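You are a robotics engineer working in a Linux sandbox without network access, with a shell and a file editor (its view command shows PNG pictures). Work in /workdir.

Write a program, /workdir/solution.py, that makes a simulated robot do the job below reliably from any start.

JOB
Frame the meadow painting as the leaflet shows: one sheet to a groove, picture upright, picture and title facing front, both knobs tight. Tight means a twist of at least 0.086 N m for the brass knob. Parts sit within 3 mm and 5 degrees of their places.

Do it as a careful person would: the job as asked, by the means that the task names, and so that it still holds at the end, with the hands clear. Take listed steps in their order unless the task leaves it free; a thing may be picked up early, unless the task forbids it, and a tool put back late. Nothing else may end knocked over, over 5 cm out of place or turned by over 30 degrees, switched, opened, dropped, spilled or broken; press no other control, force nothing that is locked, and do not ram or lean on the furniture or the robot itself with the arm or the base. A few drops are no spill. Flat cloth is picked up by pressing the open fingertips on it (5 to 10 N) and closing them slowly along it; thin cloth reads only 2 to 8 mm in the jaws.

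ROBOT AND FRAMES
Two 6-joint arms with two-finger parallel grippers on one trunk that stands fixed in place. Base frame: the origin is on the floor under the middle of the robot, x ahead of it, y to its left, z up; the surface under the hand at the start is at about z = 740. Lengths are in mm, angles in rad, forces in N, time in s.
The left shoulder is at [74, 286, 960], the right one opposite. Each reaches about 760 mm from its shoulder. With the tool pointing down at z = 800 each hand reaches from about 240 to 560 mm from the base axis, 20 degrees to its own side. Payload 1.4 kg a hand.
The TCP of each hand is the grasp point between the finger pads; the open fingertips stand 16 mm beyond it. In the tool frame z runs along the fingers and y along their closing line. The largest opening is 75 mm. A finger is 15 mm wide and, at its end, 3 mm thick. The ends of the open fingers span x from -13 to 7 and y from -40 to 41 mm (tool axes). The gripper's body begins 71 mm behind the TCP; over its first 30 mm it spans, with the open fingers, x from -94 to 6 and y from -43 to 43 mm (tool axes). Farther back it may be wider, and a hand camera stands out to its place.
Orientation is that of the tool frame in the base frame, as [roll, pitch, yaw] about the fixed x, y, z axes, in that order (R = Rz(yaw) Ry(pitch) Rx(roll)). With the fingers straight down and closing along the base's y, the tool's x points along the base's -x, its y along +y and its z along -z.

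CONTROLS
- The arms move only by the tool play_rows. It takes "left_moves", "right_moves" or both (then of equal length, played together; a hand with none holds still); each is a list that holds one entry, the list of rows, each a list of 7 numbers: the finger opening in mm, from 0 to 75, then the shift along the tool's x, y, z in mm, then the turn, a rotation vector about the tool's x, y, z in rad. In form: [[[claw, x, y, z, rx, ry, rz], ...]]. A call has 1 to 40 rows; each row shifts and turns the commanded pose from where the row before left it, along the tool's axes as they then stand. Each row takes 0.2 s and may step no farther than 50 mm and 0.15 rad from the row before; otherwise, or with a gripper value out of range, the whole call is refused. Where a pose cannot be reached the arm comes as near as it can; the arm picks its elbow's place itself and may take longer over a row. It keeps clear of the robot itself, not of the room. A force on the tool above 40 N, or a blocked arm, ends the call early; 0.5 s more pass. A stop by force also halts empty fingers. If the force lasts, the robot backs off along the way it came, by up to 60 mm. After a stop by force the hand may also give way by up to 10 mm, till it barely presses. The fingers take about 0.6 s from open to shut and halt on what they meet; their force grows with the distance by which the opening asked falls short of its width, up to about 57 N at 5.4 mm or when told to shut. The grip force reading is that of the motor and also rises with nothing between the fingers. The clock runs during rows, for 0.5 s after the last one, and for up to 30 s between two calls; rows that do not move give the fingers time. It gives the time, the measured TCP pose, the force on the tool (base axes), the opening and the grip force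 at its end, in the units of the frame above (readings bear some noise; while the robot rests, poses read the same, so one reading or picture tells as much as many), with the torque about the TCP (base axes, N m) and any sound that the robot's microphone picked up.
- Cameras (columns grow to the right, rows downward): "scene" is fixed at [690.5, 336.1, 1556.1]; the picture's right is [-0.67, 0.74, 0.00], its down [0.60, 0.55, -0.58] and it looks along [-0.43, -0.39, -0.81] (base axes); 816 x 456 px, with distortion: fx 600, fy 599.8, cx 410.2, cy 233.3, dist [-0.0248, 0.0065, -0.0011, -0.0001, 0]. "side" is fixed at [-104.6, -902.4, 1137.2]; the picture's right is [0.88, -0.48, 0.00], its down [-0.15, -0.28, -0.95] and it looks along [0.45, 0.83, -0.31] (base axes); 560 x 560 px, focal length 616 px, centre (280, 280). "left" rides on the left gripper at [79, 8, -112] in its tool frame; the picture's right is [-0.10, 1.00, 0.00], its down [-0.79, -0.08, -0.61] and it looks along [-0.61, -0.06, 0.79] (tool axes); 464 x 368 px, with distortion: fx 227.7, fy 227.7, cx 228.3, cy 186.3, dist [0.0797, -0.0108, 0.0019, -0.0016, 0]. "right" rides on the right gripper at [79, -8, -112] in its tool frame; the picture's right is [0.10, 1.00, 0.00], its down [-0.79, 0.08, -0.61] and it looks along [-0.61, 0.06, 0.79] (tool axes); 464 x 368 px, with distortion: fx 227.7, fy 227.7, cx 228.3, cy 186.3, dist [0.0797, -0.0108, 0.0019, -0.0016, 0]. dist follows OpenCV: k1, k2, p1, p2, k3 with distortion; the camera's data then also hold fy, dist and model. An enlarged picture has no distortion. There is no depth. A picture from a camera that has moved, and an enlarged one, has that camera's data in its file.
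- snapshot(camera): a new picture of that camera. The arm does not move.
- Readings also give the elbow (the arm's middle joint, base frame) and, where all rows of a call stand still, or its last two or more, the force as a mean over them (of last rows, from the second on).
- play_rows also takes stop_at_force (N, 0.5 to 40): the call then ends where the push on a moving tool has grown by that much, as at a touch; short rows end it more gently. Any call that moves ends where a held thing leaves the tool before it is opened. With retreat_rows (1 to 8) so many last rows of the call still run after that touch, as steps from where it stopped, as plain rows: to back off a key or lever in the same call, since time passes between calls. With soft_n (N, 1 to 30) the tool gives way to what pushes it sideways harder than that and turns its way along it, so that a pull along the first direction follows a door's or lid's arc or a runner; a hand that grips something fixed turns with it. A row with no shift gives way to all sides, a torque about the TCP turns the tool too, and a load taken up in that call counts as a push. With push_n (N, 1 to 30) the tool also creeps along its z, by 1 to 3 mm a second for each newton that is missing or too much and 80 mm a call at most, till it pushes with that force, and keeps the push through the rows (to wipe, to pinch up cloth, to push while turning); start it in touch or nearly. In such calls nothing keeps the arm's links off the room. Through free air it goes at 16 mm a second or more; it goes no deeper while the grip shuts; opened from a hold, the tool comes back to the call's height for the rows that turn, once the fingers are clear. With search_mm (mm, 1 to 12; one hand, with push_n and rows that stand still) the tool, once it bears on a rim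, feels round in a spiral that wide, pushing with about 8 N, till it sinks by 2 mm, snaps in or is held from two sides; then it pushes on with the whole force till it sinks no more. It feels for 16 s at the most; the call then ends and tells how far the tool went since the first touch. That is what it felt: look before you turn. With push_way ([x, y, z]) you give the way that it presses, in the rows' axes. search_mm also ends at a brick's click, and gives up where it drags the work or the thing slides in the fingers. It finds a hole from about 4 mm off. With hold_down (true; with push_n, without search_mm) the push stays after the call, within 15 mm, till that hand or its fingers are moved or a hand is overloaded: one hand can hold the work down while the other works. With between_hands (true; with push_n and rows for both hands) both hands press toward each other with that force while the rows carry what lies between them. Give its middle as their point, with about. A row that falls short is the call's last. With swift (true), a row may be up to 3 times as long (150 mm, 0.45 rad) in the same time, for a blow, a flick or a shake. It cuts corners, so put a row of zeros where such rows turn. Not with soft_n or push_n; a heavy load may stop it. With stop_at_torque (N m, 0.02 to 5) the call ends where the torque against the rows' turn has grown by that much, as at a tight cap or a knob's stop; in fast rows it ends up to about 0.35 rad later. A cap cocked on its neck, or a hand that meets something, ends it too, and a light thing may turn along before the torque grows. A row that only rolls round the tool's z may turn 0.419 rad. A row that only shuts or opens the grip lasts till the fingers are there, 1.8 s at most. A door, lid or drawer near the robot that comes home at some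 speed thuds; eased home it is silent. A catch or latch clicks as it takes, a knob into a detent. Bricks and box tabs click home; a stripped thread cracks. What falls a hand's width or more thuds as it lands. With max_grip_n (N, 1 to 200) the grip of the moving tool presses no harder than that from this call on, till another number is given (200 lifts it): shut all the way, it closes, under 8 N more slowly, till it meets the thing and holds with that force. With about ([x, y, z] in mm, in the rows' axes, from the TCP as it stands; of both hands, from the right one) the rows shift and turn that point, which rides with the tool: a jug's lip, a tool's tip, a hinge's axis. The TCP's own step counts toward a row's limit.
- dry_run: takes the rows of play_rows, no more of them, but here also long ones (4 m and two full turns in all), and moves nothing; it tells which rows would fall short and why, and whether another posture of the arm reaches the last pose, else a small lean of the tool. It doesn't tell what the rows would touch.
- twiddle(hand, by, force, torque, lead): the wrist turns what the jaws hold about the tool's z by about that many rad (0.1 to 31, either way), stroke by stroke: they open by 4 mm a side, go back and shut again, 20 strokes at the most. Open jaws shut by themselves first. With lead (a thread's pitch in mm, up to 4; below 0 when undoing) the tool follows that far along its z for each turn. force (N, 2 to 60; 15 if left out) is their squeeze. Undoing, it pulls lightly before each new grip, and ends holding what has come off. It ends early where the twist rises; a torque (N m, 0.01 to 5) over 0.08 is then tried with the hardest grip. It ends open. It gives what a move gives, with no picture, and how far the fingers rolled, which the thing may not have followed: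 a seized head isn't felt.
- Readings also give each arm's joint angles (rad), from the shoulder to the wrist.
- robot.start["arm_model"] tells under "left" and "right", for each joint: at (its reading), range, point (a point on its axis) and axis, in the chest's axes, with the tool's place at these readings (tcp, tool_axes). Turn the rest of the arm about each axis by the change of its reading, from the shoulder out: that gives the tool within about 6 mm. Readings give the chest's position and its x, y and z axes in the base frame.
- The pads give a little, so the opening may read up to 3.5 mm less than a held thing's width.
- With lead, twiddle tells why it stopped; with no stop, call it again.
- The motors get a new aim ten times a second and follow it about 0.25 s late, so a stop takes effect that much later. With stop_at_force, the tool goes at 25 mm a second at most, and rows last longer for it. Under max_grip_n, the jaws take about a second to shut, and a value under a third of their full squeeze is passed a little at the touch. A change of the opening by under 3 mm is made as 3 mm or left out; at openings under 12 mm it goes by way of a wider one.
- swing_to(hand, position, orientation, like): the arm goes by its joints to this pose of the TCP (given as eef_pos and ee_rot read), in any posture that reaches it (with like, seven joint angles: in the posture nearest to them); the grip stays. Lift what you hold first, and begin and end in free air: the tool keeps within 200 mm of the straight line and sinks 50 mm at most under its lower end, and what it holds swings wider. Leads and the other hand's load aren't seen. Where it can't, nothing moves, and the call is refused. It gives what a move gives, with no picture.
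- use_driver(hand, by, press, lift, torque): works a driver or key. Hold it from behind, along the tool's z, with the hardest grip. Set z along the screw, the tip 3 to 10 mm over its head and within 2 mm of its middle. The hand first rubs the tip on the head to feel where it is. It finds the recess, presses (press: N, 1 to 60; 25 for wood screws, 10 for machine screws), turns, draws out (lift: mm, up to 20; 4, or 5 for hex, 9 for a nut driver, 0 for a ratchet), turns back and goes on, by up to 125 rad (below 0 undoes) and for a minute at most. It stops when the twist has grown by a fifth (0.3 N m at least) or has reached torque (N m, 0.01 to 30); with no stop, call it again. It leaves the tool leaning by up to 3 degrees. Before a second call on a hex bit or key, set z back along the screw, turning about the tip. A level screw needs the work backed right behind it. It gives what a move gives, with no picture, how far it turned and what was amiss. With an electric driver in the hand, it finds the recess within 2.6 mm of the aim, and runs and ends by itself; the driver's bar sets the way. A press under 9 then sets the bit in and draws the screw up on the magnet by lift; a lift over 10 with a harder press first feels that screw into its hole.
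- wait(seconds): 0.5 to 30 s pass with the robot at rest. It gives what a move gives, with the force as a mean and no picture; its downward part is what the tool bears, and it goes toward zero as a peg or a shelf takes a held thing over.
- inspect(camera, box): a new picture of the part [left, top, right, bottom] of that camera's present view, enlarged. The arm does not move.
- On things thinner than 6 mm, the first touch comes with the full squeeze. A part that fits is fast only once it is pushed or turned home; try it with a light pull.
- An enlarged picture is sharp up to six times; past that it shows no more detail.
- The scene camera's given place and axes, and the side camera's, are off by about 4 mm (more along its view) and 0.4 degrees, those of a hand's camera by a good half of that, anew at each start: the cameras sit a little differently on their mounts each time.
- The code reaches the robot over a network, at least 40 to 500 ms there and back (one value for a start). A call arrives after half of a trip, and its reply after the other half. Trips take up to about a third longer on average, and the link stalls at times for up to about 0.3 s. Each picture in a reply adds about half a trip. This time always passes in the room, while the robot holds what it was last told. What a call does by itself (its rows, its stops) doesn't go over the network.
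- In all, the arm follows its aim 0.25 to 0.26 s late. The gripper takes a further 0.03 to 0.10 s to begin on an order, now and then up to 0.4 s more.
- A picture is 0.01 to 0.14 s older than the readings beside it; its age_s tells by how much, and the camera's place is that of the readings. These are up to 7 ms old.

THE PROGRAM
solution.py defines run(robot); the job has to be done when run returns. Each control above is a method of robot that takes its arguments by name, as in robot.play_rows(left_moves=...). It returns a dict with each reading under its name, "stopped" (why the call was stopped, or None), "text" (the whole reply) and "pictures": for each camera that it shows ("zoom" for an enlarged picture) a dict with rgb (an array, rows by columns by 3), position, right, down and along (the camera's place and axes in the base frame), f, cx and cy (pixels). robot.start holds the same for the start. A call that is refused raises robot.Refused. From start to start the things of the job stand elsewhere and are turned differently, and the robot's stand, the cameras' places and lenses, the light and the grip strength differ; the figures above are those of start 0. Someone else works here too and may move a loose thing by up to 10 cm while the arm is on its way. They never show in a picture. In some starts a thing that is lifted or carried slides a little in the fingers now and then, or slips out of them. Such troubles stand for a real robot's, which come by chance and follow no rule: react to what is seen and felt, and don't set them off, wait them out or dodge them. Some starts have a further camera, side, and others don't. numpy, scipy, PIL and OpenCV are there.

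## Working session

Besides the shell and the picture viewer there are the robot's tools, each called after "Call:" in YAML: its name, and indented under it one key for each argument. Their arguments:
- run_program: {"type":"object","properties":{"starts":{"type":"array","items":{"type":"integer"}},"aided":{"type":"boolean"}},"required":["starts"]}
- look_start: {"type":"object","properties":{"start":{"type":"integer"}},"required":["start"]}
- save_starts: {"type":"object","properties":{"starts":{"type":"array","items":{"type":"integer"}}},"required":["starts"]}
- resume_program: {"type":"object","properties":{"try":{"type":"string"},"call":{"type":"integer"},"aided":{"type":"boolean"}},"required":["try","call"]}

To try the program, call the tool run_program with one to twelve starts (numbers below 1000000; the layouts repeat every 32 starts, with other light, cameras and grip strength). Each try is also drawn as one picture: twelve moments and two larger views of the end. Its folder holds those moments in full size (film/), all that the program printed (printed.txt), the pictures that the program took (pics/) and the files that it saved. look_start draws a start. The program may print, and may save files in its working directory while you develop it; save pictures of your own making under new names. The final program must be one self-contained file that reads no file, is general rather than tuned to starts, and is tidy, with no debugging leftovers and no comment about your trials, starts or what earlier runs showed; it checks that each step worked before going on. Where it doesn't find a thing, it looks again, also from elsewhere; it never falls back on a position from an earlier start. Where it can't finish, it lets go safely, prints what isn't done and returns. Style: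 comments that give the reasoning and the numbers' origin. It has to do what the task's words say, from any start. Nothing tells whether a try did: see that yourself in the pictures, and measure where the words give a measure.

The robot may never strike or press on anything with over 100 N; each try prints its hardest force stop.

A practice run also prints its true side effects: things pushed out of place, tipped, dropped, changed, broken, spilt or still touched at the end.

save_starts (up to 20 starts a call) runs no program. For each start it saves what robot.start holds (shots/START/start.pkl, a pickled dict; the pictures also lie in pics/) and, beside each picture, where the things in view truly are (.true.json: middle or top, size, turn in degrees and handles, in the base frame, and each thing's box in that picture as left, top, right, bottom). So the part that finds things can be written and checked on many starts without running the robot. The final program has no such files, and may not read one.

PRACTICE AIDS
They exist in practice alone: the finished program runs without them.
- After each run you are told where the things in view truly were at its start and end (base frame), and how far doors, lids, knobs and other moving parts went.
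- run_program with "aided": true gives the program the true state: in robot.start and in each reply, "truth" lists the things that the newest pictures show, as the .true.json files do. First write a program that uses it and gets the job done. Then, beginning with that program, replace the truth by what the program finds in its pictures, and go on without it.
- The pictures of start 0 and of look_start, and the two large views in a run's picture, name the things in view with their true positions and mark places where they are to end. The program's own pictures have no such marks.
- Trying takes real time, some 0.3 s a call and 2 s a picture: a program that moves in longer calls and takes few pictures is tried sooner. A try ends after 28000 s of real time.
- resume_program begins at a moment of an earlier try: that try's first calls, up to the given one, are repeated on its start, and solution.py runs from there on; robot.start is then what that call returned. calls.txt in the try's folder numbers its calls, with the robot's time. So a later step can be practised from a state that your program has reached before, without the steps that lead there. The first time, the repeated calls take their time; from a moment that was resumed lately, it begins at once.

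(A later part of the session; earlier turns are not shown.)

```bash
cd /workdir; cat dev/src/c_vision.py dev/src/c_wscan.py
```

```text
# ---------------------------------------------------------------------------
# Seeing: the edges of the shapes are fitted to the edges in the pictures
# ---------------------------------------------------------------------------

def camera_pose(data):
    axes = np.c_[data["right"], data["down"], data["along"]]
    return frame(Rotation.from_matrix(axes).as_matrix(), data["position"])


class Picture:
    """One picture, freed of distortion, with its edges sorted by direction."""

    BINS = 12

    def __init__(self, data):
        rgb = np.ascontiguousarray(data["rgb"])
        # OpenCV counts from the middle of the first pixel, the cameras from its corner.
        self.f, self.middle = data["f"], np.array([data["cx"], data["cy"]]) - 0.5
        if "dist" in data:
            def matrix(fy):
                return np.array([[self.f, 0, self.middle[0]], [0, fy, self.middle[1]], [0, 0, 1]])
            maps = cv2.initUndistortRectifyMap(matrix(data["fy"]), np.asarray(data["dist"], float), None,
                                               matrix(self.f), rgb.shape[1::-1], cv2.CV_32FC1)
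            rgb = cv2.remap(rgb, *maps, cv2.INTER_CUBIC, borderMode=cv2.BORDER_REPLICATE)
        self.rgb, self.size, self.pose = rgb, np.array(rgb.shape[1::-1]), camera_pose(data)
        # The root of the brightness gives edges in the shade the same weight as those in the light.
        self.tone = cv2.GaussianBlur(np.sqrt(rgb.astype(np.float32) * 255), (0, 0), 0.8)
        self._distances = None

    def pixels(self, points):
        return self.middle + self.f * points[..., :2] / np.maximum(points[..., 2:], 1.0)

    def rays(self, pixels):
        flat = (np.asarray(pixels, float) - self.middle) / self.f
        return np.concatenate([flat, np.ones_like(flat[..., :1])], axis=-1)

    def shows(self, pixels, border=3):
        return np.all((pixels >= border) & (pixels <= self.size - 1 - border), axis=-1)

    def sample(self, image, pixels):
        pixels = pixels.astype(np.float32)
        return cv2.remap(image, pixels[..., 0], pixels[..., 1], cv2.INTER_LINEAR, borderMode=cv2.BORDER_REPLICATE)

    def distances(self):
        """For each direction of the normal, every pixel's distance from the next such edge."""
        if self._distances is None:
            smooth = cv2.GaussianBlur(self.tone, (0, 0), 0.7)
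            gx, gy = (cv2.Sobel(smooth, cv2.CV_32F, *d) for d in ((1, 0), (0, 1)))
            xx, yy, xy = (gx * gx).sum(2), (gy * gy).sum(2), (gx * gy).sum(2)
            angle = 0.5 * np.arctan2(2 * xy, xx - yy)
            strength = np.sqrt(xx + yy) / 8
            floor = max(EDGE_FLOOR, 2.5 * float(np.median(strength)))
            dx, dy = ((strength * f(angle) * 50).astype(np.int16) for f in (np.cos, np.sin))
            found = cv2.Canny(dx, dy, floor * 50, floor * 100, L2gradient=True) > 0
            maps = []
            for k in range(self.BINS):
                alike = np.cos(2 * (angle - k * np.pi / self.BINS)) > np.cos(2 * 16 * DEG)
                far = cv2.distanceTransform((~(found & alike)).astype(np.uint8), cv2.DIST_L2, 3)
                maps.append(np.pad(np.minimum(far, 255), 1, constant_values=255))
            self._distances = np.array(maps, np.float32)
        return self._distances


EDGE_FLOOR = 1.6  # tone per pixel; the wood's grain stays under it
EDGE_TRUST = 0.5  # weight of an edge point; neighbours share their errors, so it counts as 1.4 pixels of noise


def place(poses, chain):
    """A chain is a list of poses and names of poses, each given in the frame of the one before."""
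    pose = np.eye(4)
    for link in chain:
        pose = pose @ (poses[link] if isinstance(link, str) else link)
    return pose


class View:
    """A picture, the chain of its camera, the bodies to fit (name: shape, chain) and those that only hide."""

    def __init__(self, picture, camera, bodies, screens=()):
        self.picture, self.camera, self.bodies, self.screens = picture, camera, bodies, list(screens)

    def trace(self, poses, spacing):
        """Pick points on all edges that this view should show."""
        picture, camera = self.picture, place(poses, self.camera)
        blockers = [(shape, inv(place(poses, chain)) @ camera, grow)
                    for group, grow in ((self.bodies.values(), -0.15), (self.screens, 0.6)) for shape, chain in group]
        self.points, names, normals = {}, [], []
        for name, (shape, chain) in self.bodies.items():
            to_camera = inv(camera) @ place(poses, chain)
            edges = shape.outline(inv(to_camera)[:3, 3])
            ends = carry(to_camera, edges)
            ahead = ends[..., 2].min(axis=1) > 15
            edges, depths, way = edges[ahead], ends[ahead, :, 2:], np.diff(picture.pixels(ends[ahead]), axis=1)[:, 0]
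            length = np.linalg.norm(way, axis=1)
            counts = np.where(length < 1.5, 0, np.clip(np.round(length / spacing), 1, 400)).astype(int)
            index = np.repeat(np.arange(len(edges)), counts)
            part = np.concatenate([(np.arange(n) + 0.5) / max(n, 1) for n in counts] + [[]])[:, None]
            # Spaced evenly in the picture, not along the edge.
            part = part * depths[index, 0] / (part * depths[index, 0] + (1 - part) * depths[index, 1])
            points = edges[index, 0] * (1 - part) + edges[index, 1] * part
            inside = picture.shows(picture.pixels(carry(to_camera, points)))
            points, index = points[inside], index[inside]
            seen, clear = carry(to_camera, points), np.ones(len(points), bool)
            for blocker, to_body, grow in blockers:
                clear[clear] = ~blocker.hides(carry(to_body, seen[clear]), to_body[:3, 3], grow)
            self.points[name] = points[clear]
            names += [name] * int(clear.sum())
            normals.append(unit(way[index[clear]])[:, ::-1] * (1, -1))
        self.names, self.normals = np.array(names), np.concatenate(normals)

    def project(self, poses):
        to_camera = inv(place(poses, self.camera))
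        return self.picture.pixels(np.concatenate(
            [carry(to_camera @ place(poses, chain), self.points[name]) for name, (_, chain) in self.bodies.items()]))

    def match(self, pixels, reach):
        """Offset along the normal from each point to the most fitting edge, and that edge's weight."""
        if not len(pixels):
            return np.zeros(0), np.zeros(0)
        steps = np.arange(-2 * reach - 2, 2 * reach + 2.1, 0.5)
        across = pixels[:, None] + steps[:, None] * self.normals[:, None]
        along = self.normals[:, None, ::-1] * (1, -1)
        tone = np.mean([self.picture.sample(self.picture.tone, across + t * along) for t in (-2, -1, 0, 1, 2)], axis=0)
        slope = np.linalg.norm(tone[:, 2:] - tone[:, :-2], axis=2)
        before, at, after = slope[:, :-2], slope[:, 1:-1], slope[:, 2:]
        steps = steps[2:-2]
        worth = at ** 2 / (at ** 2 + (2 * EDGE_FLOOR) ** 2)
        score = np.where((at >= before) & (at > after), worth * at ** 0.25, 0) * np.exp(-0.5 * (steps / reach) ** 2)
        row, best = np.arange(len(pixels)), score.argmax(axis=1)
        bend = np.minimum(before - 2 * at + after, -1e-6)[row, best]
        offset = steps[best] + 0.5 * np.clip(0.5 * (before - after)[row, best] / bend, -1, 1)
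        return offset, np.where(score[row, best] > 0, worth[row, best], 0)


class Fit:
    """Finds the free poses at which the views' bodies lie on the pictures' edges.

    `free` gives for each such pose the square root of its covariance, so that
    the unknowns z count in standard deviations and |z|^2 is their prior.
    """

    def __init__(self, poses, free, views):
        self.prior, self.views = poses, views
        self.free = {name: root[:, np.abs(root).any(axis=0)] for name, root in free.items()}
        ends = np.cumsum([0] + [root.shape[1] for root in self.free.values()])
        self.slots = {name: slice(a, b) for name, a, b in zip(self.free, ends, ends[1:])}
        self.z = np.zeros(ends[-1])
        self.covariance = np.eye(ends[-1])
        self.count, self.total, self.support = {}, {}, {}  # edge points of each body: found, sought, their ratio

    def poses(self, z=None):
        z = self.z if z is None else z
        return {**self.prior, **{name: self.prior[name] @ twist(root @ z[self.slots[name]])
                                 for name, root in self.free.items()}}

    def __getitem__(self, name):
        return self.poses()[name]

    def linearise(self, views, spacing):
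        """For each view, the pixels of its edge points and their derivatives by z."""
        poses = self.poses()
        nudged = [self.poses(self.z + 1e-3 * step) for step in np.eye(len(self.z))]
        found = []
        for view in views:
            view.trace(poses, spacing)
            pixels = view.project(poses)
            found.append((pixels, np.stack([(view.project(p) - pixels) / 1e-3 for p in nudged], axis=2)))
        return found

    def search(self, view, samples=3000):
        """Anneal a swarm of guesses, from the doubt that is left down to about two pixels in this view."""
        random, ((pixels, rates),) = np.random.default_rng(0), self.linearise([view], 5)
        if len(pixels) < 6:
            return
        # A small body gets as many votes as a large one.
        _, body, counts = np.unique(view.names, return_inverse=True, return_counts=True)
        pick = random.random(len(pixels)) < 260 / len(counts) / counts[body]
        root, normals = np.linalg.cholesky(self.covariance), view.normals[pick]
        pixels, rates = pixels[pick], rates[pick] @ root
        bins = np.round(np.arctan2(normals[:, 1], normals[:, 0]) / np.pi * Picture.BINS).astype(int) % Picture.BINS
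        _, sizes, modes = np.linalg.svd(rates.reshape(-1, len(self.z)) / np.sqrt(len(rates)), full_matrices=False)

        def scores(swarm, width):
            u, v = (np.clip(pixels[:, k] + 1.5 + swarm @ rates[:, k].T, 0, view.picture.size[k] + 1).astype(int) for k in (0, 1))
            far = view.picture.distances()[bins, v, u]
            # A point that has left the picture speaks neither for nor against the guess.
            return np.where(far == 255, 0.2, 1 / (1 + (far / width) ** 2)).mean(axis=1) - 0.004 * (swarm ** 2).sum(axis=1)

        swarm = 1.2 * random.standard_normal((3 * samples, len(self.z))) * (np.arange(3 * samples) > 0)[:, None]
        width = max(2.0, sizes[0] / 7)
        for left in range(int(np.log(width / 1.5) / np.log(1.45)) + 2, -1, -1):
            ranked = swarm[np.argsort(-scores(swarm, width))]
            # Guesses that are nearly alike count once, so that rival solutions stay alive.
            cells = np.round(ranked[:samples // 2] @ modes.T * sizes / (2 * width))
            best = ranked[np.sort(np.unique(cells, axis=0, return_index=True)[1])[:8 + 8 * left]]
            stride = np.minimum(0.6, width / np.maximum(sizes, 1e-6))
            noise = random.standard_normal((samples, len(sizes))) * stride * random.uniform(0.2, 1.2, (samples, 1))
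            swarm = np.r_[best, best[random.integers(len(best), size=samples)] + noise @ modes]
            width = max(1.5, width / 1.45)
        self.z = self.z + root @ best[0]

    def refine(self, views, reaches=(3, 2, 1.5, 1.2)):
        """Robust Gauss-Newton steps on the distances from the points to the nearest edges."""
        for reach in reaches:
            found = self.linearise(views, 6)
            rate = np.concatenate([np.einsum("nk,nkd->nd", v.normals, r) for v, (_, r) in zip(views, found)])
            offset, worth = np.concatenate([v.match(p, reach) for v, (p, _) in zip(views, found)], axis=1)
            step = np.zeros(len(self.z))
            for _ in range(6):
                weight = EDGE_TRUST * worth / (1 + ((offset - rate @ step) / (0.5 * reach)) ** 2) ** 2
                information = np.eye(len(step)) + rate.T @ (rate * weight[:, None])
                step = np.linalg.solve(information, rate.T @ (weight * offset) - self.z)
            self.z = self.z + step
        self.covariance = np.linalg.inv(information)
        names = np.concatenate([view.names for view in views])
        met = (np.abs(offset - rate @ step) < 1.0) & (worth > 0.3)
        self.count = {name: int(met[names == name].sum()) for view in views for name in view.bodies}
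        self.total = {name: int((names == name).sum()) for name in self.count}
        self.support = {name: count / max(1, self.total[name]) for name, count in self.count.items()}
        return self

    def solve(self):
        """Take in the views one after the other, and keep the order that does best."""
        trials = []
        for views in itertools.permutations(self.views):
            trials.append(copy.copy(self))
            for k, view in enumerate(views):
                trials[-1].search(view)
                trials[-1].refine(views[:k + 1])
        return max(trials, key=Fit.score)

    def score(self):
        """Each body earns up to 60 for the share of its edges that were found."""
        return sum(share * min(self.count[name], 60) for name, share in self.support.items()) - 0.1 * self.z @ self.z

    def sees(self, name):
        """Whether a body is there. Where it is not, up to four in ten of its points find some edge by chance."""
        return self.count[name] >= 15 and self.support[name] > 0.5

    def misses(self, name):
        """Whether a body should show and does not."""
        return self.total[name] >= 15 and self.support[name] < 0.45

    def root(self, name):
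        """Square root of the covariance that is left for a free pose."""
        slot = self.slots[name]
        return self.free[name] @ np.linalg.cholesky(self.covariance[slot, slot])


# ---------------------------------------------------------------------------
# Seeking a body that may be anywhere
# ---------------------------------------------------------------------------

SIGHTS = unit(np.random.default_rng(0).standard_normal((400, 3)))  # about 10 degrees apart


@functools.lru_cache(maxsize=None)
def sketches(shape, count=72):
    """For each of the sights, points spread over the edges that show from there, and those edges' directions."""
    random, found = np.random.default_rng(0), []
    for sight in SIGHTS:
        eye = shape.corners.mean(axis=0) + 700 * sight
        edges = shape.outline(eye)
        ways = edges[:, 1] - edges[:, 0]
        ends = np.r_[0, np.linalg.norm(np.cross(ways, sight), axis=1).cumsum()]
        part, edge = np.modf(np.interp(np.linspace(0, ends[-1], 6 * count + 2)[1:-1], ends, np.arange(len(ends))))
        points, ways = edges[edge.astype(int), 0] + part[:, None] * ways[edge.astype(int)], ways[edge.astype(int)]
        shown = np.r_[np.flatnonzero(~shape.hides(points, eye)), 0]
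        pick = random.permutation(shown[np.linspace(0, len(shown) - 1, count, endpoint=False).astype(int)])
        found.append(np.r_[points[pick], unit(ways[pick])])
    return np.array(found, np.float32).reshape(len(SIGHTS), 2, count, 3)


@functools.lru_cache(maxsize=None)
def rests(shape):
    """The poses in which a body lies still on level ground, with its middle over the origin."""
    hull, middle, found = ConvexHull(shape.corners), (shape.corners.min(axis=0) + shape.corners.max(axis=0)) / 2, []
    for plane in np.unique(hull.equations.round(3), axis=0):
        down = unit(plane[:3] + 1e-6)
        pose = frame(rot(unit(np.cross(down, -Z)) * np.arccos(-down[2]))) @ shift(*-middle)
        corners = carry(pose, shape.corners)
        base = corners[corners[:, 2] < corners[:, 2].min() + 0.1, :2]
        # It tips over if its middle is not well above that face, or is high above a small one.
        if ConvexHull(base, qhull_options="QJ").equations[:, 2].max() < 0.2 * corners[:, 2].min():
            found.append(shift(z=-corners[:, 2].min()) @ pose)
    return np.array(found)


def likeness(picture, shape, poses, blur, count=None):
    """For each pose, the share of the body's edges that have one of the picture's within about `blur` mm."""
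    if len(poses) > 4000:
        return np.concatenate([likeness(picture, shape, part, blur, count)
                               for part in np.array_split(poses, len(poses) // 3000 + 1)])
    seen = (inv(picture.pose) @ poses).astype(np.float32)
    middles = carry(seen, [shape.corners.mean(axis=0)])
    sketch = sketches(shape)[((-middles @ seen[:, :3, :3])[:, 0] @ SIGHTS.T).argmax(axis=1), :, :count]
    turned = np.ascontiguousarray(np.moveaxis(sketch @ np.swapaxes(seen[:, None, :3, :3], -1, -2), (1, 3), (0, 1)))
    (x, y, z), (dx, dy, dz) = turned[0] + seen[:, :3, 3].T[..., None], turned[1]
    z = np.maximum(z, 1)
    bins = np.round(np.arctan2(x * dz - z * dx, z * dy - y * dz) / np.pi * Picture.BINS).astype(int) % Picture.BINS
    u, v = (np.clip(w / z * float(picture.f) + float(picture.middle[k]) + 1.5, 0, picture.size[k] + 1).astype(int)
            for k, w in enumerate((x, y)))
    far = picture.distances()[bins, v, u]
    width = np.maximum(blur * picture.f / np.maximum(middles[..., 2], 1), 1.2).astype(np.float32)
    return np.where(far == 255, 0.2, 1 / (1 + (far / width) ** 2)).mean(axis=1)


def scan(pictures, shape, guesses, step, keep=4):
    """The most likely places of a body, best first, from guesses about `step` mm apart. It is kept at their heights."""
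    def ranked(poses, *how):
        return poses[np.argsort(-sum(likeness(picture, shape, poses, *how) for picture in pictures))]

    random, middle = np.random.default_rng(0), shape.corners.mean(axis=0)
    radius = np.linalg.norm(shape.corners - middle, axis=1).max()
    poses = ranked(guesses, 0.7 * step, 20)[:6000]
    for blur, rivals in zip(step * np.array([0.7, 0.5, 0.35, 0.22, 0.14]), (150, 80, 40, 20, keep)):
        poses = ranked(poses, blur)
        # Guesses that are nearly alike count once, so that rival solutions stay alive.
        marks, best = carry(poses, middle + radius * np.eye(3)).reshape(-1, 9), []
        left = np.arange(len(poses))
        while len(left) and len(best) < rivals:
            best.append(poses[left[0]])
            left = left[np.abs(marks[left] - marks[left[0]]).max(axis=1) > 1.5 * step]
        poses = np.repeat(best, 6000 // len(best), axis=0)
        noise = random.standard_normal((len(poses), 3)) * blur * random.uniform(0, 1.2, (len(poses), 1))
        pivots = carry(poses, [middle])[:, 0]
        turns = rot(noise[:, 2:] * Z / radius * 1.5)
        poses = frame(turns, pivots + noise * (1, 1, 0) - np.einsum("nij,nj->ni", turns, pivots)) @ poses
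    return best
```

```bash
cd /workdir; cat dev/src/d_kin.py dev/src/e_grasps.py
```

```text
# ---------------------------------------------------------------------------
# The arms: where the readings put a hand, and where it truly is
# ---------------------------------------------------------------------------

HANDS = ["left", "right"]
JOINTS = [0, 1, 3, 4, 5, 6]  # the readings list seven joints; the third is a dummy
LEVERS = np.array([450, 450, 350, 220, 180, 120])  # mm that the hand sweeps for a radian of each joint
MASSES = np.array([0, 1.3, 1.0, 0.45, 0.4, 0.8])  # kg of each link; only the pattern of the sag rests on them

# What parts the true hand from its readings, as typical value and spread. The rows: the joints' zero (rad), their
# sag (rad per N m), their play (rad), the place of the arm's base, and the place of the camera on the hand.
FLAWS = np.array([np.array([0, 0, 0, 2, 0, 0]) * DEG, np.array([0, 0.04, 0.04, 0.3, 0.5, 0]) * DEG,
                  np.array([0, 0, 0, 0.18, 0.15, 0.1]) * DEG, [10, 0, 0, 0, -0.9 * DEG, 0], np.zeros(6)])
FLAW_SPREAD = np.array([np.array([1, 1, 1, 2, 1.7, 2.5]) * DEG, np.array([0, 0.03, 0.05, 0.12, 0.4, 0]) * DEG,
                        np.array([0, 0, 0, 0.05, 0.1, 0.1]) * DEG, np.diag(spread((8, 4, 3), (0.3, 0.5, 0.1))),
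                        np.diag(spread(2, 0.25))])


def wrap(angle):
    return (angle + np.pi) % (2 * np.pi) - np.pi


@functools.lru_cache(maxsize=None)
def hand_balls(opening):
    """Balls (x, y, z, radius) that fill the hand; the radii hold a margin that grows away from the fingertips."""
    balls = []
    for z in (14.5, 10, 5, 0, -6, -13, -21, -30, -40, -51, -63):
        far, thick = (np.interp(-z, -FINGER[:, 0], FINGER[:, k]) for k in (1, 2))
        half = thick / 2
        for x in np.linspace(6 - half, far + half, int((6 - far) / (thick + 5)) + 2):
            balls += [(x, side * (opening / 2 + half), z, half + 0.8 + (14.5 - z) / 25) for side in (-1, 1)]
    balls += [(x, y, -78.5, 21) for x in (-82, -57, -32, -7) for y in (-29, -10, 10, 29)] + [(-84, 0, -100, 21)]
    balls += [(-44, 0, z, 36) for z in (-110, -140, -170)] + [(x, 0, -122, 17) for x in (0, 22, 44, 66)]
    return np.array(balls + [(88, y, -125, 25) for y in (-10, 10)])


class Arm:
    """A turret, three joints in one upright plane, and a yaw and a roll joint whose axes meet."""

    def __init__(self, start, hand):
        model = start["arm_model"][hand]
        chest = frame(np.array(start["chest axes"]).T, start["chest position"])
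        self.hand = hand
        self.at, self.range = np.array(model["at"])[JOINTS], np.array(model["range"])[JOINTS]
        self.points = carry(chest, np.array(model["point"])[JOINTS])
        self.axes = unit(np.array(model["axis"])[JOINTS] @ chest[:3, :3].T)
        self.tool = chest @ frame(Rotation.from_matrix(np.array(model["tool_axes"]).T).as_matrix(), model["tcp"])
        self.outward = np.cross(self.axes[1], Z)
        self.wrist = self.points[5] + self.axes[5] * ((self.points[4] - self.points[5]) @ self.axes[5])
        self.screws = frame(np.cross(np.eye(3), self.axes[:, None]), np.cross(self.points, self.axes))
        self.screws[:, 3, 3] = 0
        self.weights = np.r_[(self.points[:4] + self.points[1:5]) / 2, carry(self.tool, [(-44, 0, -166), (-30, 0, -90)])]
        # Balls that fill the links: number of the link, middle, radius.
        yaw_motor = self.points[4] + 15 * unit(self.points[4] - self.wrist)
        self.limbs = ([(k, self.points[k] + part * (self.points[k + 1] - self.points[k]), 55)
                       for k in (1, 2) for part in (0, 0.25, 0.5, 0.75)] + [(2, self.points[3], 48), (3, yaw_motor, 48)])
        self.flaws = FLAWS
        self.slack = np.eye(4)  # what the last picture showed of the true pose beyond the flaws
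        self.aim = self.reading(start)  # the commanded pose, from which the rows count
        self.joints = self.goal = self.inverse(self.aim)[0]  # as read and as last asked for
        self.trim = np.zeros(3)  # added to the command, against the joints' softness and friction
        self.trail = []  # the poses by which the hand came from free air to where it is
        data = start["pictures"][hand]
        self.eye = inv(self.aim) @ camera_pose(data)
        self.lens = data["f"], np.array([data["cx"], data["cy"]]), np.array(data["rgb"].shape[1::-1])
        self.claw = self.opening = min(75, round(start[hand + "_gripper_width"]))  # as commanded and as read

    def reading(self, reply):
        return frame(Rotation.from_euler("xyz", reply[self.hand + "_ee_rot"]).as_matrix(), reply[self.hand + "_eef_pos"])

    def links(self, joints):
        """How each link has moved from the model's own posture."""
        angle = (joints - self.at)[..., None, None]
        links = np.eye(4) + np.sin(angle) * self.screws + (1 - np.cos(angle)) * (self.screws @ self.screws)
        for k in range(1, 6):
            links[..., k, :, :] = links[..., k - 1, :, :] @ links[..., k, :, :]
        return links

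    def forward(self, joints):
        """The tool's pose as it would be read."""
        return self.links(joints)[..., 5, :, :] @ self.tool

    def inverse(self, poses):
        """Joint angles (elbow up) for a stack of poses as read; NaN where a pose is out of reach."""
        moved = np.reshape(poses, (-1, 4, 4)) @ inv(self.tool)
        base, normal, yaw, roll = self.points[0], self.axes[1], self.axes[4], self.axes[5]
        wrist = moved[:, :3, :3] @ self.wrist + moved[:, :3, 3] - base
        swing = np.arctan2(wrist @ normal, wrist @ self.outward)
        back = rot(-swing[:, None] * Z)
        rest = back @ moved[:, :3, :3]

        def flat(vector):  # in the arm's plane, a joint's turn is a product of complex numbers
            return vector @ Z + 1j * (vector @ self.outward)

        straight = np.cross(yaw, normal) * np.sign(np.cross(yaw, normal) @ roll)
        aside = np.cross(yaw, straight)
        lean_out = np.arcsin(np.clip(rest @ roll @ aside, -1, 1)) - np.arcsin(roll @ aside)
        pitch = np.angle(flat(rest @ roll) / flat(straight))
        upper, lower, palm = (flat(b - a) for a, b in zip(self.points[1:4], [*self.points[2:4], self.wrist]))
        reach = flat(np.einsum("nij,nj->ni", back, wrist)) - flat(self.points[1] - base) - palm * np.exp(1j * pitch)
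        cosine = (np.abs(reach) ** 2 - abs(upper) ** 2 - abs(lower) ** 2) / (2 * abs(upper) * abs(lower))
        elbow = np.arccos(np.where(np.abs(cosine) < 1, cosine, np.nan)) - np.angle(lower / upper)
        shoulder = wrap(np.angle(reach) - np.angle(upper + lower * np.exp(1j * np.nan_to_num(elbow))))
        rest = rotvec(rot(-lean_out[:, None] * yaw) @ rot(-pitch[:, None] * normal) @ rest)
        turns = np.c_[swing * np.sign(self.axes[0, 2]), shoulder, elbow, pitch - shoulder - elbow, lean_out,
                      rest @ roll]
        middle = self.range.mean(axis=1)
        return middle + wrap(self.at + turns - middle)

    def room(self, joints):
        """How far (rad) the joints are from their nearest end; below 0 if past it or out of reach."""
        # A straight elbow and a wrist yawed all the way are singular, so these ends count as nearer.
        low, high = self.range[:, 0] + (0, 0, 0.45, 0, 0.15, 0), self.range[:, 1] - (0, 0, 0, 0, 0.15, 0)
        return np.nan_to_num(np.minimum(joints - low, high - joints).min(axis=-1), nan=-1.0)

    def bend(self, joints, flaws):
        """By how much the true joints differ from their readings."""
        links = self.links(joints)
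        points, weights = (np.einsum("...kij,kj->...ki", links[..., :3, :3], p) + links[..., :3, 3]
                           for p in (self.points, self.weights))
        axes = np.einsum("...kij,kj->...ki", links[..., :3, :3], self.axes)
        beyond = np.triu(np.ones((6, 6))) * MASSES
        moments = (beyond @ weights - beyond.sum(axis=1)[:, None] * points) / 1000
        torque = (np.cross(moments, -9.81 * Z) * axes).sum(axis=-1)
        return flaws[0] + flaws[1] * torque + flaws[2] * np.tanh(torque / 0.15)

    def stand(self, flaws):
        base = shift(*self.points[0])
        return base @ twist(flaws[3]) @ inv(base)

    def model(self, joints, flaws):
        """The tool's true pose, if the arm has these flaws."""
        return self.stand(flaws) @ self.forward(joints + self.bend(joints, flaws))

    def pose(self, joints=None):
        return self.slack @ self.model(self.joints if joints is None else joints, self.flaws)

    def camera(self):
        """The camera's true pose in the tool's frame."""
        return self.eye @ twist(self.flaws[4])

    def solve(self, poses):
        """The joint readings at which the tool truly has these poses."""
        bent = self.inverse(inv(self.slack @ self.stand(self.flaws)) @ poses)
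        joints = bent - self.bend(bent, self.flaws)
        return bent - self.bend(joints, self.flaws)

    def balls(self, joints, tool_balls):
        """Middles, for each posture, and radii of the balls on the links and on the tool."""
        links = self.stand(self.flaws) @ self.links(joints + self.bend(joints, self.flaws))
        limbs = np.stack([links[:, k, :3, :3] @ middle + links[:, k, :3, 3] for k, middle, _ in self.limbs], axis=1)
        middles = np.concatenate([limbs, carry(self.slack @ links[:, 5] @ self.tool, tool_balls[:, :3])], axis=1)
        return middles, np.r_[[radius for _, _, radius in self.limbs], tool_balls[:, 3]]


# ---------------------------------------------------------------------------
# How each part may be held, and where it belongs
# ---------------------------------------------------------------------------

class Grasps:
    """Poses of the tool in a part's frame, with the width between the pads and a cost for being awkward."""

    def __init__(self, tools=(), widths=(), costs=(), fits=()):
        self.tools, self.widths = np.reshape(tools, (-1, 4, 4)), np.reshape(widths, -1)
        self.costs, self.fits = np.reshape(costs, -1), np.reshape(fits, -1).astype(bool)

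    def __getitem__(self, pick):
        return Grasps(self.tools[pick], self.widths[pick], self.costs[pick], self.fits[pick])

    def add(self, spots, closing, width, tilts, toward=-Z, cost=0.0, fits=True):
        """The fingertips reach as far as the spots. Flat pads let the tool tilt only about their closing line.

        `fits` tells whether the part can be put in its place from such a hold, or only be carried.
        """
        for spot, sign, tilt in itertools.product(np.array(spots, float), (1, -1), tilts):
            along = rot(closing * tilt * DEG) @ toward
            axes = np.c_[np.cross(sign * closing, along), sign * closing, along]
            pad, tips = axes @ (-2, 0, 9), np.array([(-6, 0, 16), (6, 0, 16)]) @ axes.T
            tool = frame(axes, spot - pad + toward * (pad @ toward - (tips @ toward).max()))
            self.tools, self.widths = np.r_[self.tools, [tool]], np.r_[self.widths, width]
            self.costs = np.r_[self.costs, cost + abs(tilt) / 60 + np.linalg.norm(spot[:2]) / 100]
            self.fits = np.r_[self.fits, fits]
        return self


TILTS = range(-60, 61, 10)
SHEET_HOLD = 14.0  # so deep the fingers reach over a sheet's upper edge


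def post_grasps():
    grasps = Grasps()
    for closing, width, across in ((X, 32, Y), (Y, 20, X)):
        grasps.add([(0, 3, POST_HEIGHT - 26)], closing, width, TILTS, cost=0.3 * closing[1])
        for side, z in itertools.product((-1, 1), (50, 70, 90, 110, 130)):
            grasps.add([(0, 3, z) + 9 * side * across], closing, width, range(-45, 46, 15), side * across, cost=1.0)
    return grasps


def rail_grasps():
    grasps = Grasps().add([(0, y, 7) for y in (-25, 0, 25)], X, 32, range(-40, 41, 10))
    for side in (-1, 1):
        # For a rail on its side: from that side, at an end, where the tenon is not in the way.
        grasps.add([(3 * side, y, 10) for y in (-43, 43)], Z, 20, range(-45, 46, 15), -side * X, fits=False)
        # Askew, by two edges, for a rail that lies out of an upright hand's reach.
        askew = rot(side * 15 * DEG * Y)
        grasps.add([(0, y, 6) for y in (-25, 25)], askew @ X, 34.5, range(-40, 41, 20), askew @ -Z, cost=2, fits=False)
    return grasps.add([(0, y, 16) for y in (-43, 43)], X, 32, range(-45, 46, 15), Z, fits=False)


def top_grasps():
    grasps = Grasps().add([(0, y, 4) for y in (-45, -22, 0, 22, 45)], X, 32, TILTS)
    for toward, closing, width, depth in ((X, Z, 20, 6), (-X, Z, 20, 6), (Z, X, 32, 6)):
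        grasps.add([(0, y, 10) + depth * toward for y in (-45, 45)], closing, width, range(-45, 46, 15), toward, fits=False)
    return grasps


def title_grasps():
    # By its ends; tilted away from the plate's side, the hand would stand in the frame.
    grasps = Grasps().add([(0, 0, 2.5)], Y, 68, range(-70, -34, 5))
    grasps.add([(1, 0, 1)], Y, 68, range(-30, 41, 15), fits=False)
    # Lying on its back, or on its plate.
    grasps.add([(5, 0, 6.5)], Y, 68, range(-30, 31, 15), X, fits=False)
    return grasps.add([(-2, 0, 6.5)], Y, 68, range(-60, 61, 15), rot(120 * DEG * Y) @ -Z, fits=False)


def knob_grasps():
    grasps = Grasps()
    for angle in range(0, 180, 20):
        grasps.add([(0, 0, 2)], rot(Z * angle * DEG) @ X, 18, range(-40, 41, 10))
    return grasps


GRASPS = {
    # One finger goes into a mortise, the other round the foot's end.
    "foot": Grasps().add([(FRAME_X, side * 82.7, -6) for side in (-1, 1)], Y, 24.6, range(-40, 41, 10)),
    "bottom rail": rail_grasps(), "top rail": top_grasps(), "title block": title_grasps(),
    **dict.fromkeys(POSTS, post_grasps()), **dict.fromkeys(KNOBS, knob_grasps()),
    **dict.fromkeys(SHEETS, Grasps().add([(0, y, SHEET_HEIGHT - SHEET_HOLD) for y in (-42, -22, 0, 22, 42)], X, 2,
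                                         range(-80, 81, 10)))}

# Holds on the lower end, which leave all of the upper one to the other hand.
RELAYS = {**dict.fromkeys(POSTS, Grasps().add([(0, 3, 12)], X, 32, range(-60, 61, 30), Z, fits=False)),
          **dict.fromkeys(SHEETS, Grasps().add([(0, 0, SHEET_HOLD + 6)], X, 2, range(-60, 61, 30), Z, fits=False))}
STROKE_HOLDS = [Grasps().add([(0, 0, 2)], X, 18, [tilt])[0] for tilt in sorted(range(-40, 41, 10), key=abs)]
SMALL = KNOBS + ["title block"]  # too small for two hands
BOARD_SPOTS = [(-62, 80, 0), (-50, 20, 0), (0, 30, 0), (-20, -40, 0)]  # on the board, clear of its slots

FLIP = turn(Z, 180)
TOP_Z = POST_HEIGHT + TOP_HEIGHT
# Each part's place in the foot's frame. The first upright and the first knob go to the right.
SEATS = {POSTS[0]: shift(FRAME_X, -POST_Y), POSTS[1]: shift(FRAME_X, POST_Y) @ FLIP, "bottom rail": shift(FRAME_X),
         **{name: shift(FRAME_X + (1.5 - k) * GROOVE_PITCH, 0, RAIL_FLOOR) for k, name in enumerate(SHEETS)},
         "top rail": shift(FRAME_X, 0, POST_HEIGHT),
         KNOBS[0]: shift(FRAME_X, -POST_Y, TOP_Z), KNOBS[1]: shift(FRAME_X, POST_Y, TOP_Z), "title block": shift(-29)}
# How far a part slides into its seat: the length of the tenon, the groove or the stud.
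DEPTHS = {**dict.fromkeys(POSTS, POST_TENON), **dict.fromkeys(SHEETS, POST_HEIGHT - RAIL_FLOOR), "bottom rail": RAIL_TENON,
          "top rail": STUD_HEIGHT, **dict.fromkeys(KNOBS, STUD_HEIGHT - TOP_HEIGHT), "title block": TITLE_TENON}

# The hand does not fit between the uprights, so it leans to the front with the bottom rail, which rolls over
# its front edge into the slot when it is let go.
RAIL_ROLL = 38.0


def ways(name):
    """Each way into a part's seat, as poses in the foot's frame: from where it waits to where the hand lets go."""
    seat = SEATS[name]
    above = shift(z=DEPTHS[name] + 12) @ seat
    if name in SHEETS:
        # The studs leave a sheet only 5 mm a side, so it waits in front of them. The fingers are thicker than the
        # gap to the next sheet, so they let go early, and the groove guides the sheet the rest of the way.
        return [np.array([shift(-30) @ above, above, shift(z=80) @ seat, shift(z=SHEET_HOLD + 2.5) @ seat])]
    if name in KNOBS:
        return [np.array([above, shift(z=THREAD) @ seat]) @ turn(Z, angle) for angle in range(0, 360, 40)]
    found = np.array([above, blend(above, seat, 0.5), seat])
    if name == "bottom rail":
        rolled = seat @ shift(-18.6, 0, 0.5) @ turn(Y, -RAIL_ROLL) @ shift(16)
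        found = np.array([shift(-42, 0, 45) @ rolled, shift(z=45) @ rolled, rolled])
    return [found, found @ FLIP] if name.endswith("rail") else [found]


def open_width(name, width):
    """The opening on the way to and from a part: 3 mm a side in the foot's mortise, else up to 7.

    A sheet may lean either way in the rack, by 5 mm at its top.
    """
    return np.minimum(width + (7 if name == "foot" else 30 if name in SHEETS else 14), 75)
```

```bash
cd /workdir; cat dev/src/f_bench.py
```

```text
# ---------------------------------------------------------------------------
# What is known of the bench, and planning on it
# ---------------------------------------------------------------------------

BACK_OFF = 32.0  # the hand comes to a part, and leaves it, by this far along its fingers
LIFT = 32.0  # enough to draw any part out of its slot
GOOD = 0.45  # an ease from which on a move has all the room that it needs
BEADS = {name: shape.beads() for name, shape in SHAPES.items()}


class Trouble(Exception):
    """A step did not go as planned."""


class Bench:
    """Each thing's pose is kept in the frame of its holder: the table (None), another thing or a hand."""

    def __init__(self, start):
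        self.arms = {hand: Arm(start, hand) for hand in HANDS}
        self.poses, self.holder = {}, {}
        self.lost = set(SHAPES) - set(STORED)  # the things that are not yet, or no longer, known to be at their poses
        self.random = np.random.default_rng(0)

    @property
    def margin(self):
        """The distance to keep from everything on the way: enough to pass over a part that lies somewhere unknown."""
        return 35.0 if self.lost else 12.0

    def known(self):
        """The things that have a pose and are not in a hand."""
        return [name for name in self.holder if self.chain(name)[0] in self.holder]

    def chain(self, name):
        return [] if name is None else self.chain(self.holder.get(name)) + [name]

    def pose(self, name):
        first, *rest = self.chain(name)
        return (self.arms[first].pose() if first in HANDS else self.poses[first]) @ place(self.poses, rest)

    def put(self, name, pose, holder=None):
        self.poses[name], self.holder[name] = rigid(pose), holder

    def things(self, holder):
        return [name for name in self.holder if self.holder[name] == holder]

    def other(self, arm):
        return self.arms[HANDS[arm.hand == HANDS[0]]]

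    # Keeping clear -----------------------------------------------------------

    def tool_balls(self, arm):
        """The balls of the hand and of what it holds."""
        balls = [hand_balls(arm.opening)]
        for name in self.things(arm.hand):
            balls.append(np.c_[carry(self.poses[name], BEADS[name]), np.zeros(len(BEADS[name]))])
        return np.concatenate(balls)

    def company(self, arm, postures=None):
        """The balls of an arm as it stands, or at these postures, for the other arm to keep off."""
        middles, radii = arm.balls(arm.joints[None] if postures is None else postures, self.tool_balls(arm))
        return middles.reshape(-1, 3), np.tile(radii, len(middles))

    def clearance(self, arm, joints, tool_balls, ignore=(), company=None):
        """For each posture, the least distance from the things, from the arm's own links and from the company."""
        if len(joints) > 150:  # in portions, to spare memory
            return np.concatenate([self.clearance(arm, part, tool_balls, ignore, company)
                                   for part in np.array_split(joints, len(joints) // 100 + 1)])
        middles, radii = arm.balls(joints, tool_balls)
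        outer, tool = slice(6, None), slice(len(arm.limbs), None)  # the first six balls stay high above the bench
        gaps = [SURROUNDINGS.gap(middles[:, outer]) - radii[outer]]
        for name in self.known():
            if name not in ignore:
                gaps.append(SHAPES[name].gap(carry(inv(self.pose(name)), middles[:, outer])) - radii[outer])
        gaps += [np.linalg.norm(middles[:, tool] - middles[:, k, None], axis=2) - radii[tool] - radii[k] for k in range(6)]
        if company is not None:
            gaps.append(between(middles, *company) - radii)
        return np.min([gap.min(axis=1) for gap in gaps], axis=0)

    def path(self, arm, goal):
        """Postures from the present one to the goal, with free straight ways between them: a lazy road map."""
        balls, company = self.tool_balls(arm), self.company(self.other(arm))
        ends = np.array([arm.joints, goal])
        tight = self.clearance(arm, ends, balls, company=company)
        if not tight[1] > -1:
            return None

        def free(a, b):
            way = np.linspace(a, b, int(np.linalg.norm((a - b) * LEVERS) / 10) + 3)
            # At its ends the way is closer to things than the margin, and has to draw away from them.
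            need = np.minimum((tight - 1.5 + 0.12 * cdist(way * LEVERS, ends * LEVERS)).min(axis=1), self.margin)
            return all((self.clearance(arm, way[k::3], balls, company=company) > need[k::3]).all() for k in (1, 0, 2))

        if free(*ends):
            return ends
        for count in (150, 400, 1000):
            nodes = np.r_[ends, self.stops(arm, ends, count)]
            nodes = nodes[np.r_[True, True, self.clearance(arm, nodes[2:], balls, company=company) > self.margin]]
            # The power makes short, likely free edges cheaper than long ones.
            lengths, known = cdist(nodes * LEVERS, nodes * LEVERS) ** 1.4, set()
            for _ in range(count):
                before = dijkstra(lengths, indices=0, return_predecessors=True)[1]
                if before[1] < 0:
                    break
                route = [1]
                while route[0] != 0:
                    route.insert(0, before[route[0]])
                for a, b in zip(route, route[1:]):
                    if (a, b) not in known and not free(nodes[a], nodes[b]):
                        lengths[a, b] = lengths[b, a] = 0
                        break
                    known.add((a, b))
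                else:
                    for k in range(len(route) - 2, 0, -1):
                        if free(nodes[route[k - 1]], nodes[route[k + 1]]):
                            del route[k]
                    return nodes[route]
        return None

    def stops(self, arm, ends, count):
        """Postures to pass through: some above and beside the ends, some scattered about the line between them."""
        near = frame(np.tile(np.eye(3), (count, 1, 1)), self.random.normal((0, 0, 50), 40, (count, 3)))
        near = arm.solve(near @ arm.pose(ends)[self.random.integers(2, size=count)])
        wide = ends[0] + self.random.random((2 * count, 1)) * (ends[1] - ends[0])
        wide += self.random.normal(0, 0.45, wide.shape) * self.random.random((2 * count, 1))
        stops = np.r_[near[:count // 3], wide]
        return stops[arm.room(stops) > 0.05][:count]

    # Choosing holds ----------------------------------------------------------

    def ease(self, arm, name, way, grasps):
        """How well each grasp does for a part that goes this way: 1 with room to spare, below 0 not at all.

        At the way's last pose the hand also has to come or leave along its fingers.
        """
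        steps = [pose @ grasps.tools for pose in way]
        steps += [steps[-1] @ shift(z=-BACK_OFF * part) for part in (0.5, 1)]
        joints = arm.solve(np.concatenate(steps)).reshape(len(steps), -1, 6)
        ease = np.minimum(arm.room(joints).min(axis=0) / 0.2 - 0.15, 1)
        for width in np.unique(grasps.widths[ease > 0]):
            pick = (ease > 0) & (grasps.widths == width)
            gap = self.clearance(arm, joints[:, pick].reshape(-1, 6), hand_balls(open_width(name, width)), [name])
            # Fingertips come within two or three millimetres of a top or a neighbour in most holds.
            ease[pick] = np.minimum(ease[pick], 0.5 + gap.reshape(len(steps), -1).min(axis=0) / 2)
        return ease

    def taking(self, arm, name, pose=None, grasps=None):
        pose = self.pose(name) if pose is None else pose
        return self.ease(arm, name, [shift(z=LIFT) @ pose, pose], grasps or GRASPS[name])

    def fitting(self, arm, name, grasps=None):
        """Ease of each grasp (columns) for putting the part in its place by each of its ways (rows)."""
        grasps = grasps or GRASPS[name]
        return np.array([np.where(grasps.fits, self.ease(arm, name, self.pose("foot") @ way, grasps), -1) for way in ways(name)])

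    def stroke(self, name):
        """The longest clockwise turn of a knob on its stud: its length in degrees, the arm, the grasp at its start."""
        best, seat = (0, None, None), self.pose("foot") @ SEATS[name]
        for arm, hold in itertools.product(self.arms.values(), STROKE_HOLDS):
            turned = Grasps(frame(rot(np.arange(0, -360, -10)[:, None] * DEG * Z)) @ hold.tools, *np.tile([hold.widths, [0], [1]], 36))
            free = self.ease(arm, name, [shift(z=THREAD) @ seat, shift(z=1.5) @ seat], turned) > 0.3
            joints = arm.solve(seat @ turned.tools)
            linked = free & np.roll(free, -1) & (np.abs(joints - np.roll(joints, -1, axis=0)).max(axis=1) < 0.5)
            runs = [np.argmin(np.r_[np.roll(linked, -k), False]) for k in range(36)]
            # The holds come with the most upright first; past half a turn, a longer stroke is no reason to lean more.
            best = max(best, (min(10 * max(runs), 180), arm, turned[np.argmax(runs)]), key=lambda plan: plan[0])
        return best

    def best_hold(self, name, pose=None):
        """Ease, arm and grasp with which one hand takes the part and puts it in its place."""
        return self.choose(name, {arm: np.minimum(self.taking(arm, name, pose), self.fitting(arm, name).max(axis=0))
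                                  for arm in self.arms.values()})

    def choose(self, name, eases):
        grasps = GRASPS[name]
        arm = max(eases, key=lambda arm: merit(eases[arm], grasps).max())
        best = merit(eases[arm], grasps).argmax()
        return eases[arm][best], arm, grasps[best]

    def meeting(self, name, giver, holds, eases, gap=8.0, relay=False):
        """Plan a hand-over from one of these holds: its ease, the hold, the other hand's grasp, the part's pose.

        In a relay the other hand only keeps the part till the first one takes it back with a better grasp.
        """
        taker, grasps, best = self.other(giver), (RELAYS if relay else GRASPS)[name], (-1, None, None, None)
        fitting = np.full(len(grasps.tools), self.fitting(giver, name).max()) if relay else self.fitting(taker, name).max(axis=0)
        # The best pairs are much alike; some chance in the order brings different ones to the fore.
        pairs = np.add.outer(merit(eases, holds), merit(fitting, grasps))
        pairs += self.random.normal(0, 0.04, pairs.shape)
        order = zip(*np.unravel_index(np.argsort(-pairs, axis=None), pairs.shape))
        apart_enough = ((a, b) for a, b in order if min(eases[a], fitting[b]) > 0 and hands_gap(name, holds[a], grasps[b]) > gap)
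        for a, b in itertools.islice(apart_enough, 30):
            if min(eases[a], fitting[b]) > best[0]:
                ease, pose = self.mid_air(name, giver, holds[a], grasps[b])
                best = max(best, (min(ease, eases[a], fitting[b]), holds[a], grasps[b], pose), key=lambda plan: plan[0])
            if best[0] > GOOD:
                break
        return best

    def mid_air(self, name, giver, hold, grasp, count=2000):
        """Ease and pose of a place for the part, between the arms and above the things, where both holds are in reach."""
        taker, middle = self.other(giver), (hold.tools[0, :3, 3] + grasp.tools[0, :3, 3]) / 2
        low, high = (270, -130, 960), (450, 130, 1130)
        turns, spots = Rotation.random(count, random_state=self.random).as_matrix(), self.random.uniform(low, high, (count, 3))
        for scatter in (0.25, 0.12, None):
            poses = frame(turns, spots - turns @ middle)
            joints = [np.array([arm.solve(poses @ held.tools[0] @ shift(z=-back)) for back in (0, BACK_OFF)])
                      for arm, held in ((giver, hold), (taker, grasp))]
            room = np.minimum(giver.room(joints[0]), taker.room(joints[1])).min(axis=0)
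            if scatter is None or np.sort(room)[-15] > 0.2:
                break
            best = np.repeat(np.argsort(-room)[:40], count // 40)
            turns = rot(self.random.normal(0, scatter, (count, 3))) @ turns[best]
            spots = np.clip(spots[best] + self.random.normal(0, 150 * scatter, (count, 3)), low, high)
        beads = np.c_[carry(inv(hold.tools[0]), BEADS[name]), np.zeros(len(BEADS[name]))]
        wide = [hand_balls(open_width(name, held.widths[0])) for held in (hold, grasp)]
        for k in np.argsort(-room)[np.arange(25) ** 2 // 3 + np.arange(25)]:
            if room[k] < 0.05:
                break
            limbs, radii = giver.balls(joints[0][:1, k], wide[0][:0])
            theirs, sizes = taker.balls(joints[1][:1, k], wide[1][:0])
            gaps = [self.clearance(giver, joints[0][:, k], np.r_[wide[0], beads], [name], (theirs[0], sizes)),
                    self.clearance(taker, joints[1][:, k], wide[1], [name], (limbs[0], radii))]
            if np.min(gaps) > 20:
                return room[k] / 0.2 - 0.15, poses[k]
        return -1, None

    def stopover(self, name, arm, holds, eases):
        """Plan to stand the part somewhere so that it can be taken anew: ease, the hold, the part's pose."""
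        known = [carry(self.pose(base), SHAPES[base].corners)[:, :2] for base in ("foot", "board", "rack")]
        # Only the table round these three is known to be there.
        rim, best, later = ConvexHull(np.concatenate(known)).equations, (-1, None, None), self.finished(name)
        spots = self.random.uniform(self.pose("foot")[:2, 3] - 400, self.pose("foot")[:2, 3] + 400, (1200, 2))
        spots = [(x, y, TABLE_Z) for x, y in spots[(spots @ rim[:, :2].T + rim[:, 2]).max(axis=1) < 35]]
        spots += [tuple(spot) for spot in carry(self.pose("board"), BOARD_SPOTS)] * 10
        for x, y, z in self.random.permutation(spots):
            pose = level(x, y, z + (DEPTHS[name] if name in SLOTS else 0), self.random.uniform(-180, 180))
            beads = carry(shift(z=12) @ pose, BEADS[name])
            if min(SHAPES[thing].gap(carry(inv(self.pose(thing)), beads)).min() for thing in self.known() if thing != name) < 10:
                continue
            setting = np.minimum(eases, self.taking(arm, name, pose, holds))
            pick = merit(setting, holds).argmax()
            if setting[pick] > max(best[0], 0):
                best = max(best, (min(setting[pick], later.best_hold(name, pose)[0]), holds[pick], pose), key=lambda plan: plan[0])
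                if best[0] > GOOD:
                    break
        return best

    def finished(self, name):
        """The bench as it will be when it is this part's turn."""
        later = copy.copy(self)
        later.poses, later.holder = dict(self.poses), dict(self.holder)
        for part in itertools.takewhile(name.__ne__, SEATS):
            later.put(part, SEATS[part], "foot")
        return later

    def first_hold(self, name):
        """Ease, arm and grasp to take a part with: straight to its place if that is easy, else by way of a change of grip."""
        plans = [self.best_hold(name)]
        taking = {arm: self.taking(arm, name) for arm in self.arms.values()}
        changes = [self.meeting, functools.partial(self.meeting, relay=True) if name in RELAYS else self.stopover]
        for change in changes[name in SMALL:]:
            for arm in sorted(taking, key=lambda arm: -taking[arm].max()):
                if max(plan[0] for plan in plans) < GOOD and taking[arm].max() > 0:
                    ease, hold = change(name, arm, GRASPS[name], taking[arm])[:2]
                    # A change of grip is a risk of its own.
                    plans.append((ease - 0.15 * (ease < GOOD), arm, hold))
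        return max(plans, key=lambda plan: plan[0])

    # Choosing where to look from ---------------------------------------------

    def lookouts(self, arm, target, distances, company, count=5000):
        """Free postures, with the camera's pose, at which the target shows above the fingers in the picture."""
        draw = self.random.uniform
        up, around = np.arcsin(draw(0.3, 1, count)), draw(0, 2 * np.pi, count)
        sight = -np.c_[np.cos(up) * np.cos(around), np.cos(up) * np.sin(around), np.sin(up)]
        ray = unit(np.c_[draw(-0.3, 0.3, count), draw(-0.45, -0.25, count), np.ones(count)])
        onto = unit(np.cross(ray, sight)) * np.arccos((ray * sight).sum(axis=1))[:, None]
        eyes = target - sight * draw(*distances, (count, 1))
        cameras = frame(rot(sight * draw(-np.pi, np.pi, (count, 1))) @ rot(onto), eyes)
        joints = arm.solve(cameras @ inv(arm.camera()))
        keep = arm.room(joints) > 0.08
        keep[keep] = self.clearance(arm, joints[keep], self.tool_balls(arm), company=company) > self.margin + 8
        return joints[keep], cameras[keep]

    def screens(self, arm, apart_from=()):
        """All that may hide something from this arm's camera, each as shape and chain."""
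        other, limbs = self.other(arm), Shape()
        middles, radii = other.balls(other.joints[None], hand_balls(other.opening)[-6:])
        for middle, radius in zip(middles[0], radii):
            limbs.ball(middle, radius)
        return ([(SHAPES[name], self.chain(name)) for name in self.holder if name not in (*apart_from, "clear pane")]
                + [(hand_shape(each.opening), [each.hand]) for each in self.arms.values()] + [(limbs, [])])


def between(points, middles, radii):
    """Distance of each point from the nearest of these balls."""
    gaps = np.full(points.shape[:-1], np.inf)
    for size in np.unique(np.ceil(radii / 3)):
        pick = np.ceil(radii / 3) == size
        gaps = np.minimum(gaps, cKDTree(middles[pick]).query(points, distance_upper_bound=200)[0] - radii[pick].max())
    return gaps


def merit(eases, grasps):
    return np.minimum(eases, 0.7) - 0.12 * grasps.costs - 10 * (eases <= 0)


def hands_gap(name, hold, grasp):
    """Distance between two hands on one part, also while one of them comes or leaves with its fingers open."""
    balls = [hand_balls(open_width(name, held.widths[0])) for held in (hold, grasp)]
    gaps = []
    for backs in ((0, 0), (0, BACK_OFF), (BACK_OFF, 0)):
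        a, b = (carry(held.tools[0] @ shift(z=-back), its[:, :3]) for held, back, its in zip((hold, grasp), backs, balls))
        gaps.append((cdist(a, b) - balls[0][:, 3:] - balls[1][:, 3]).min())
        if gaps[-1] < 0:
            break
    return min(gaps)
```

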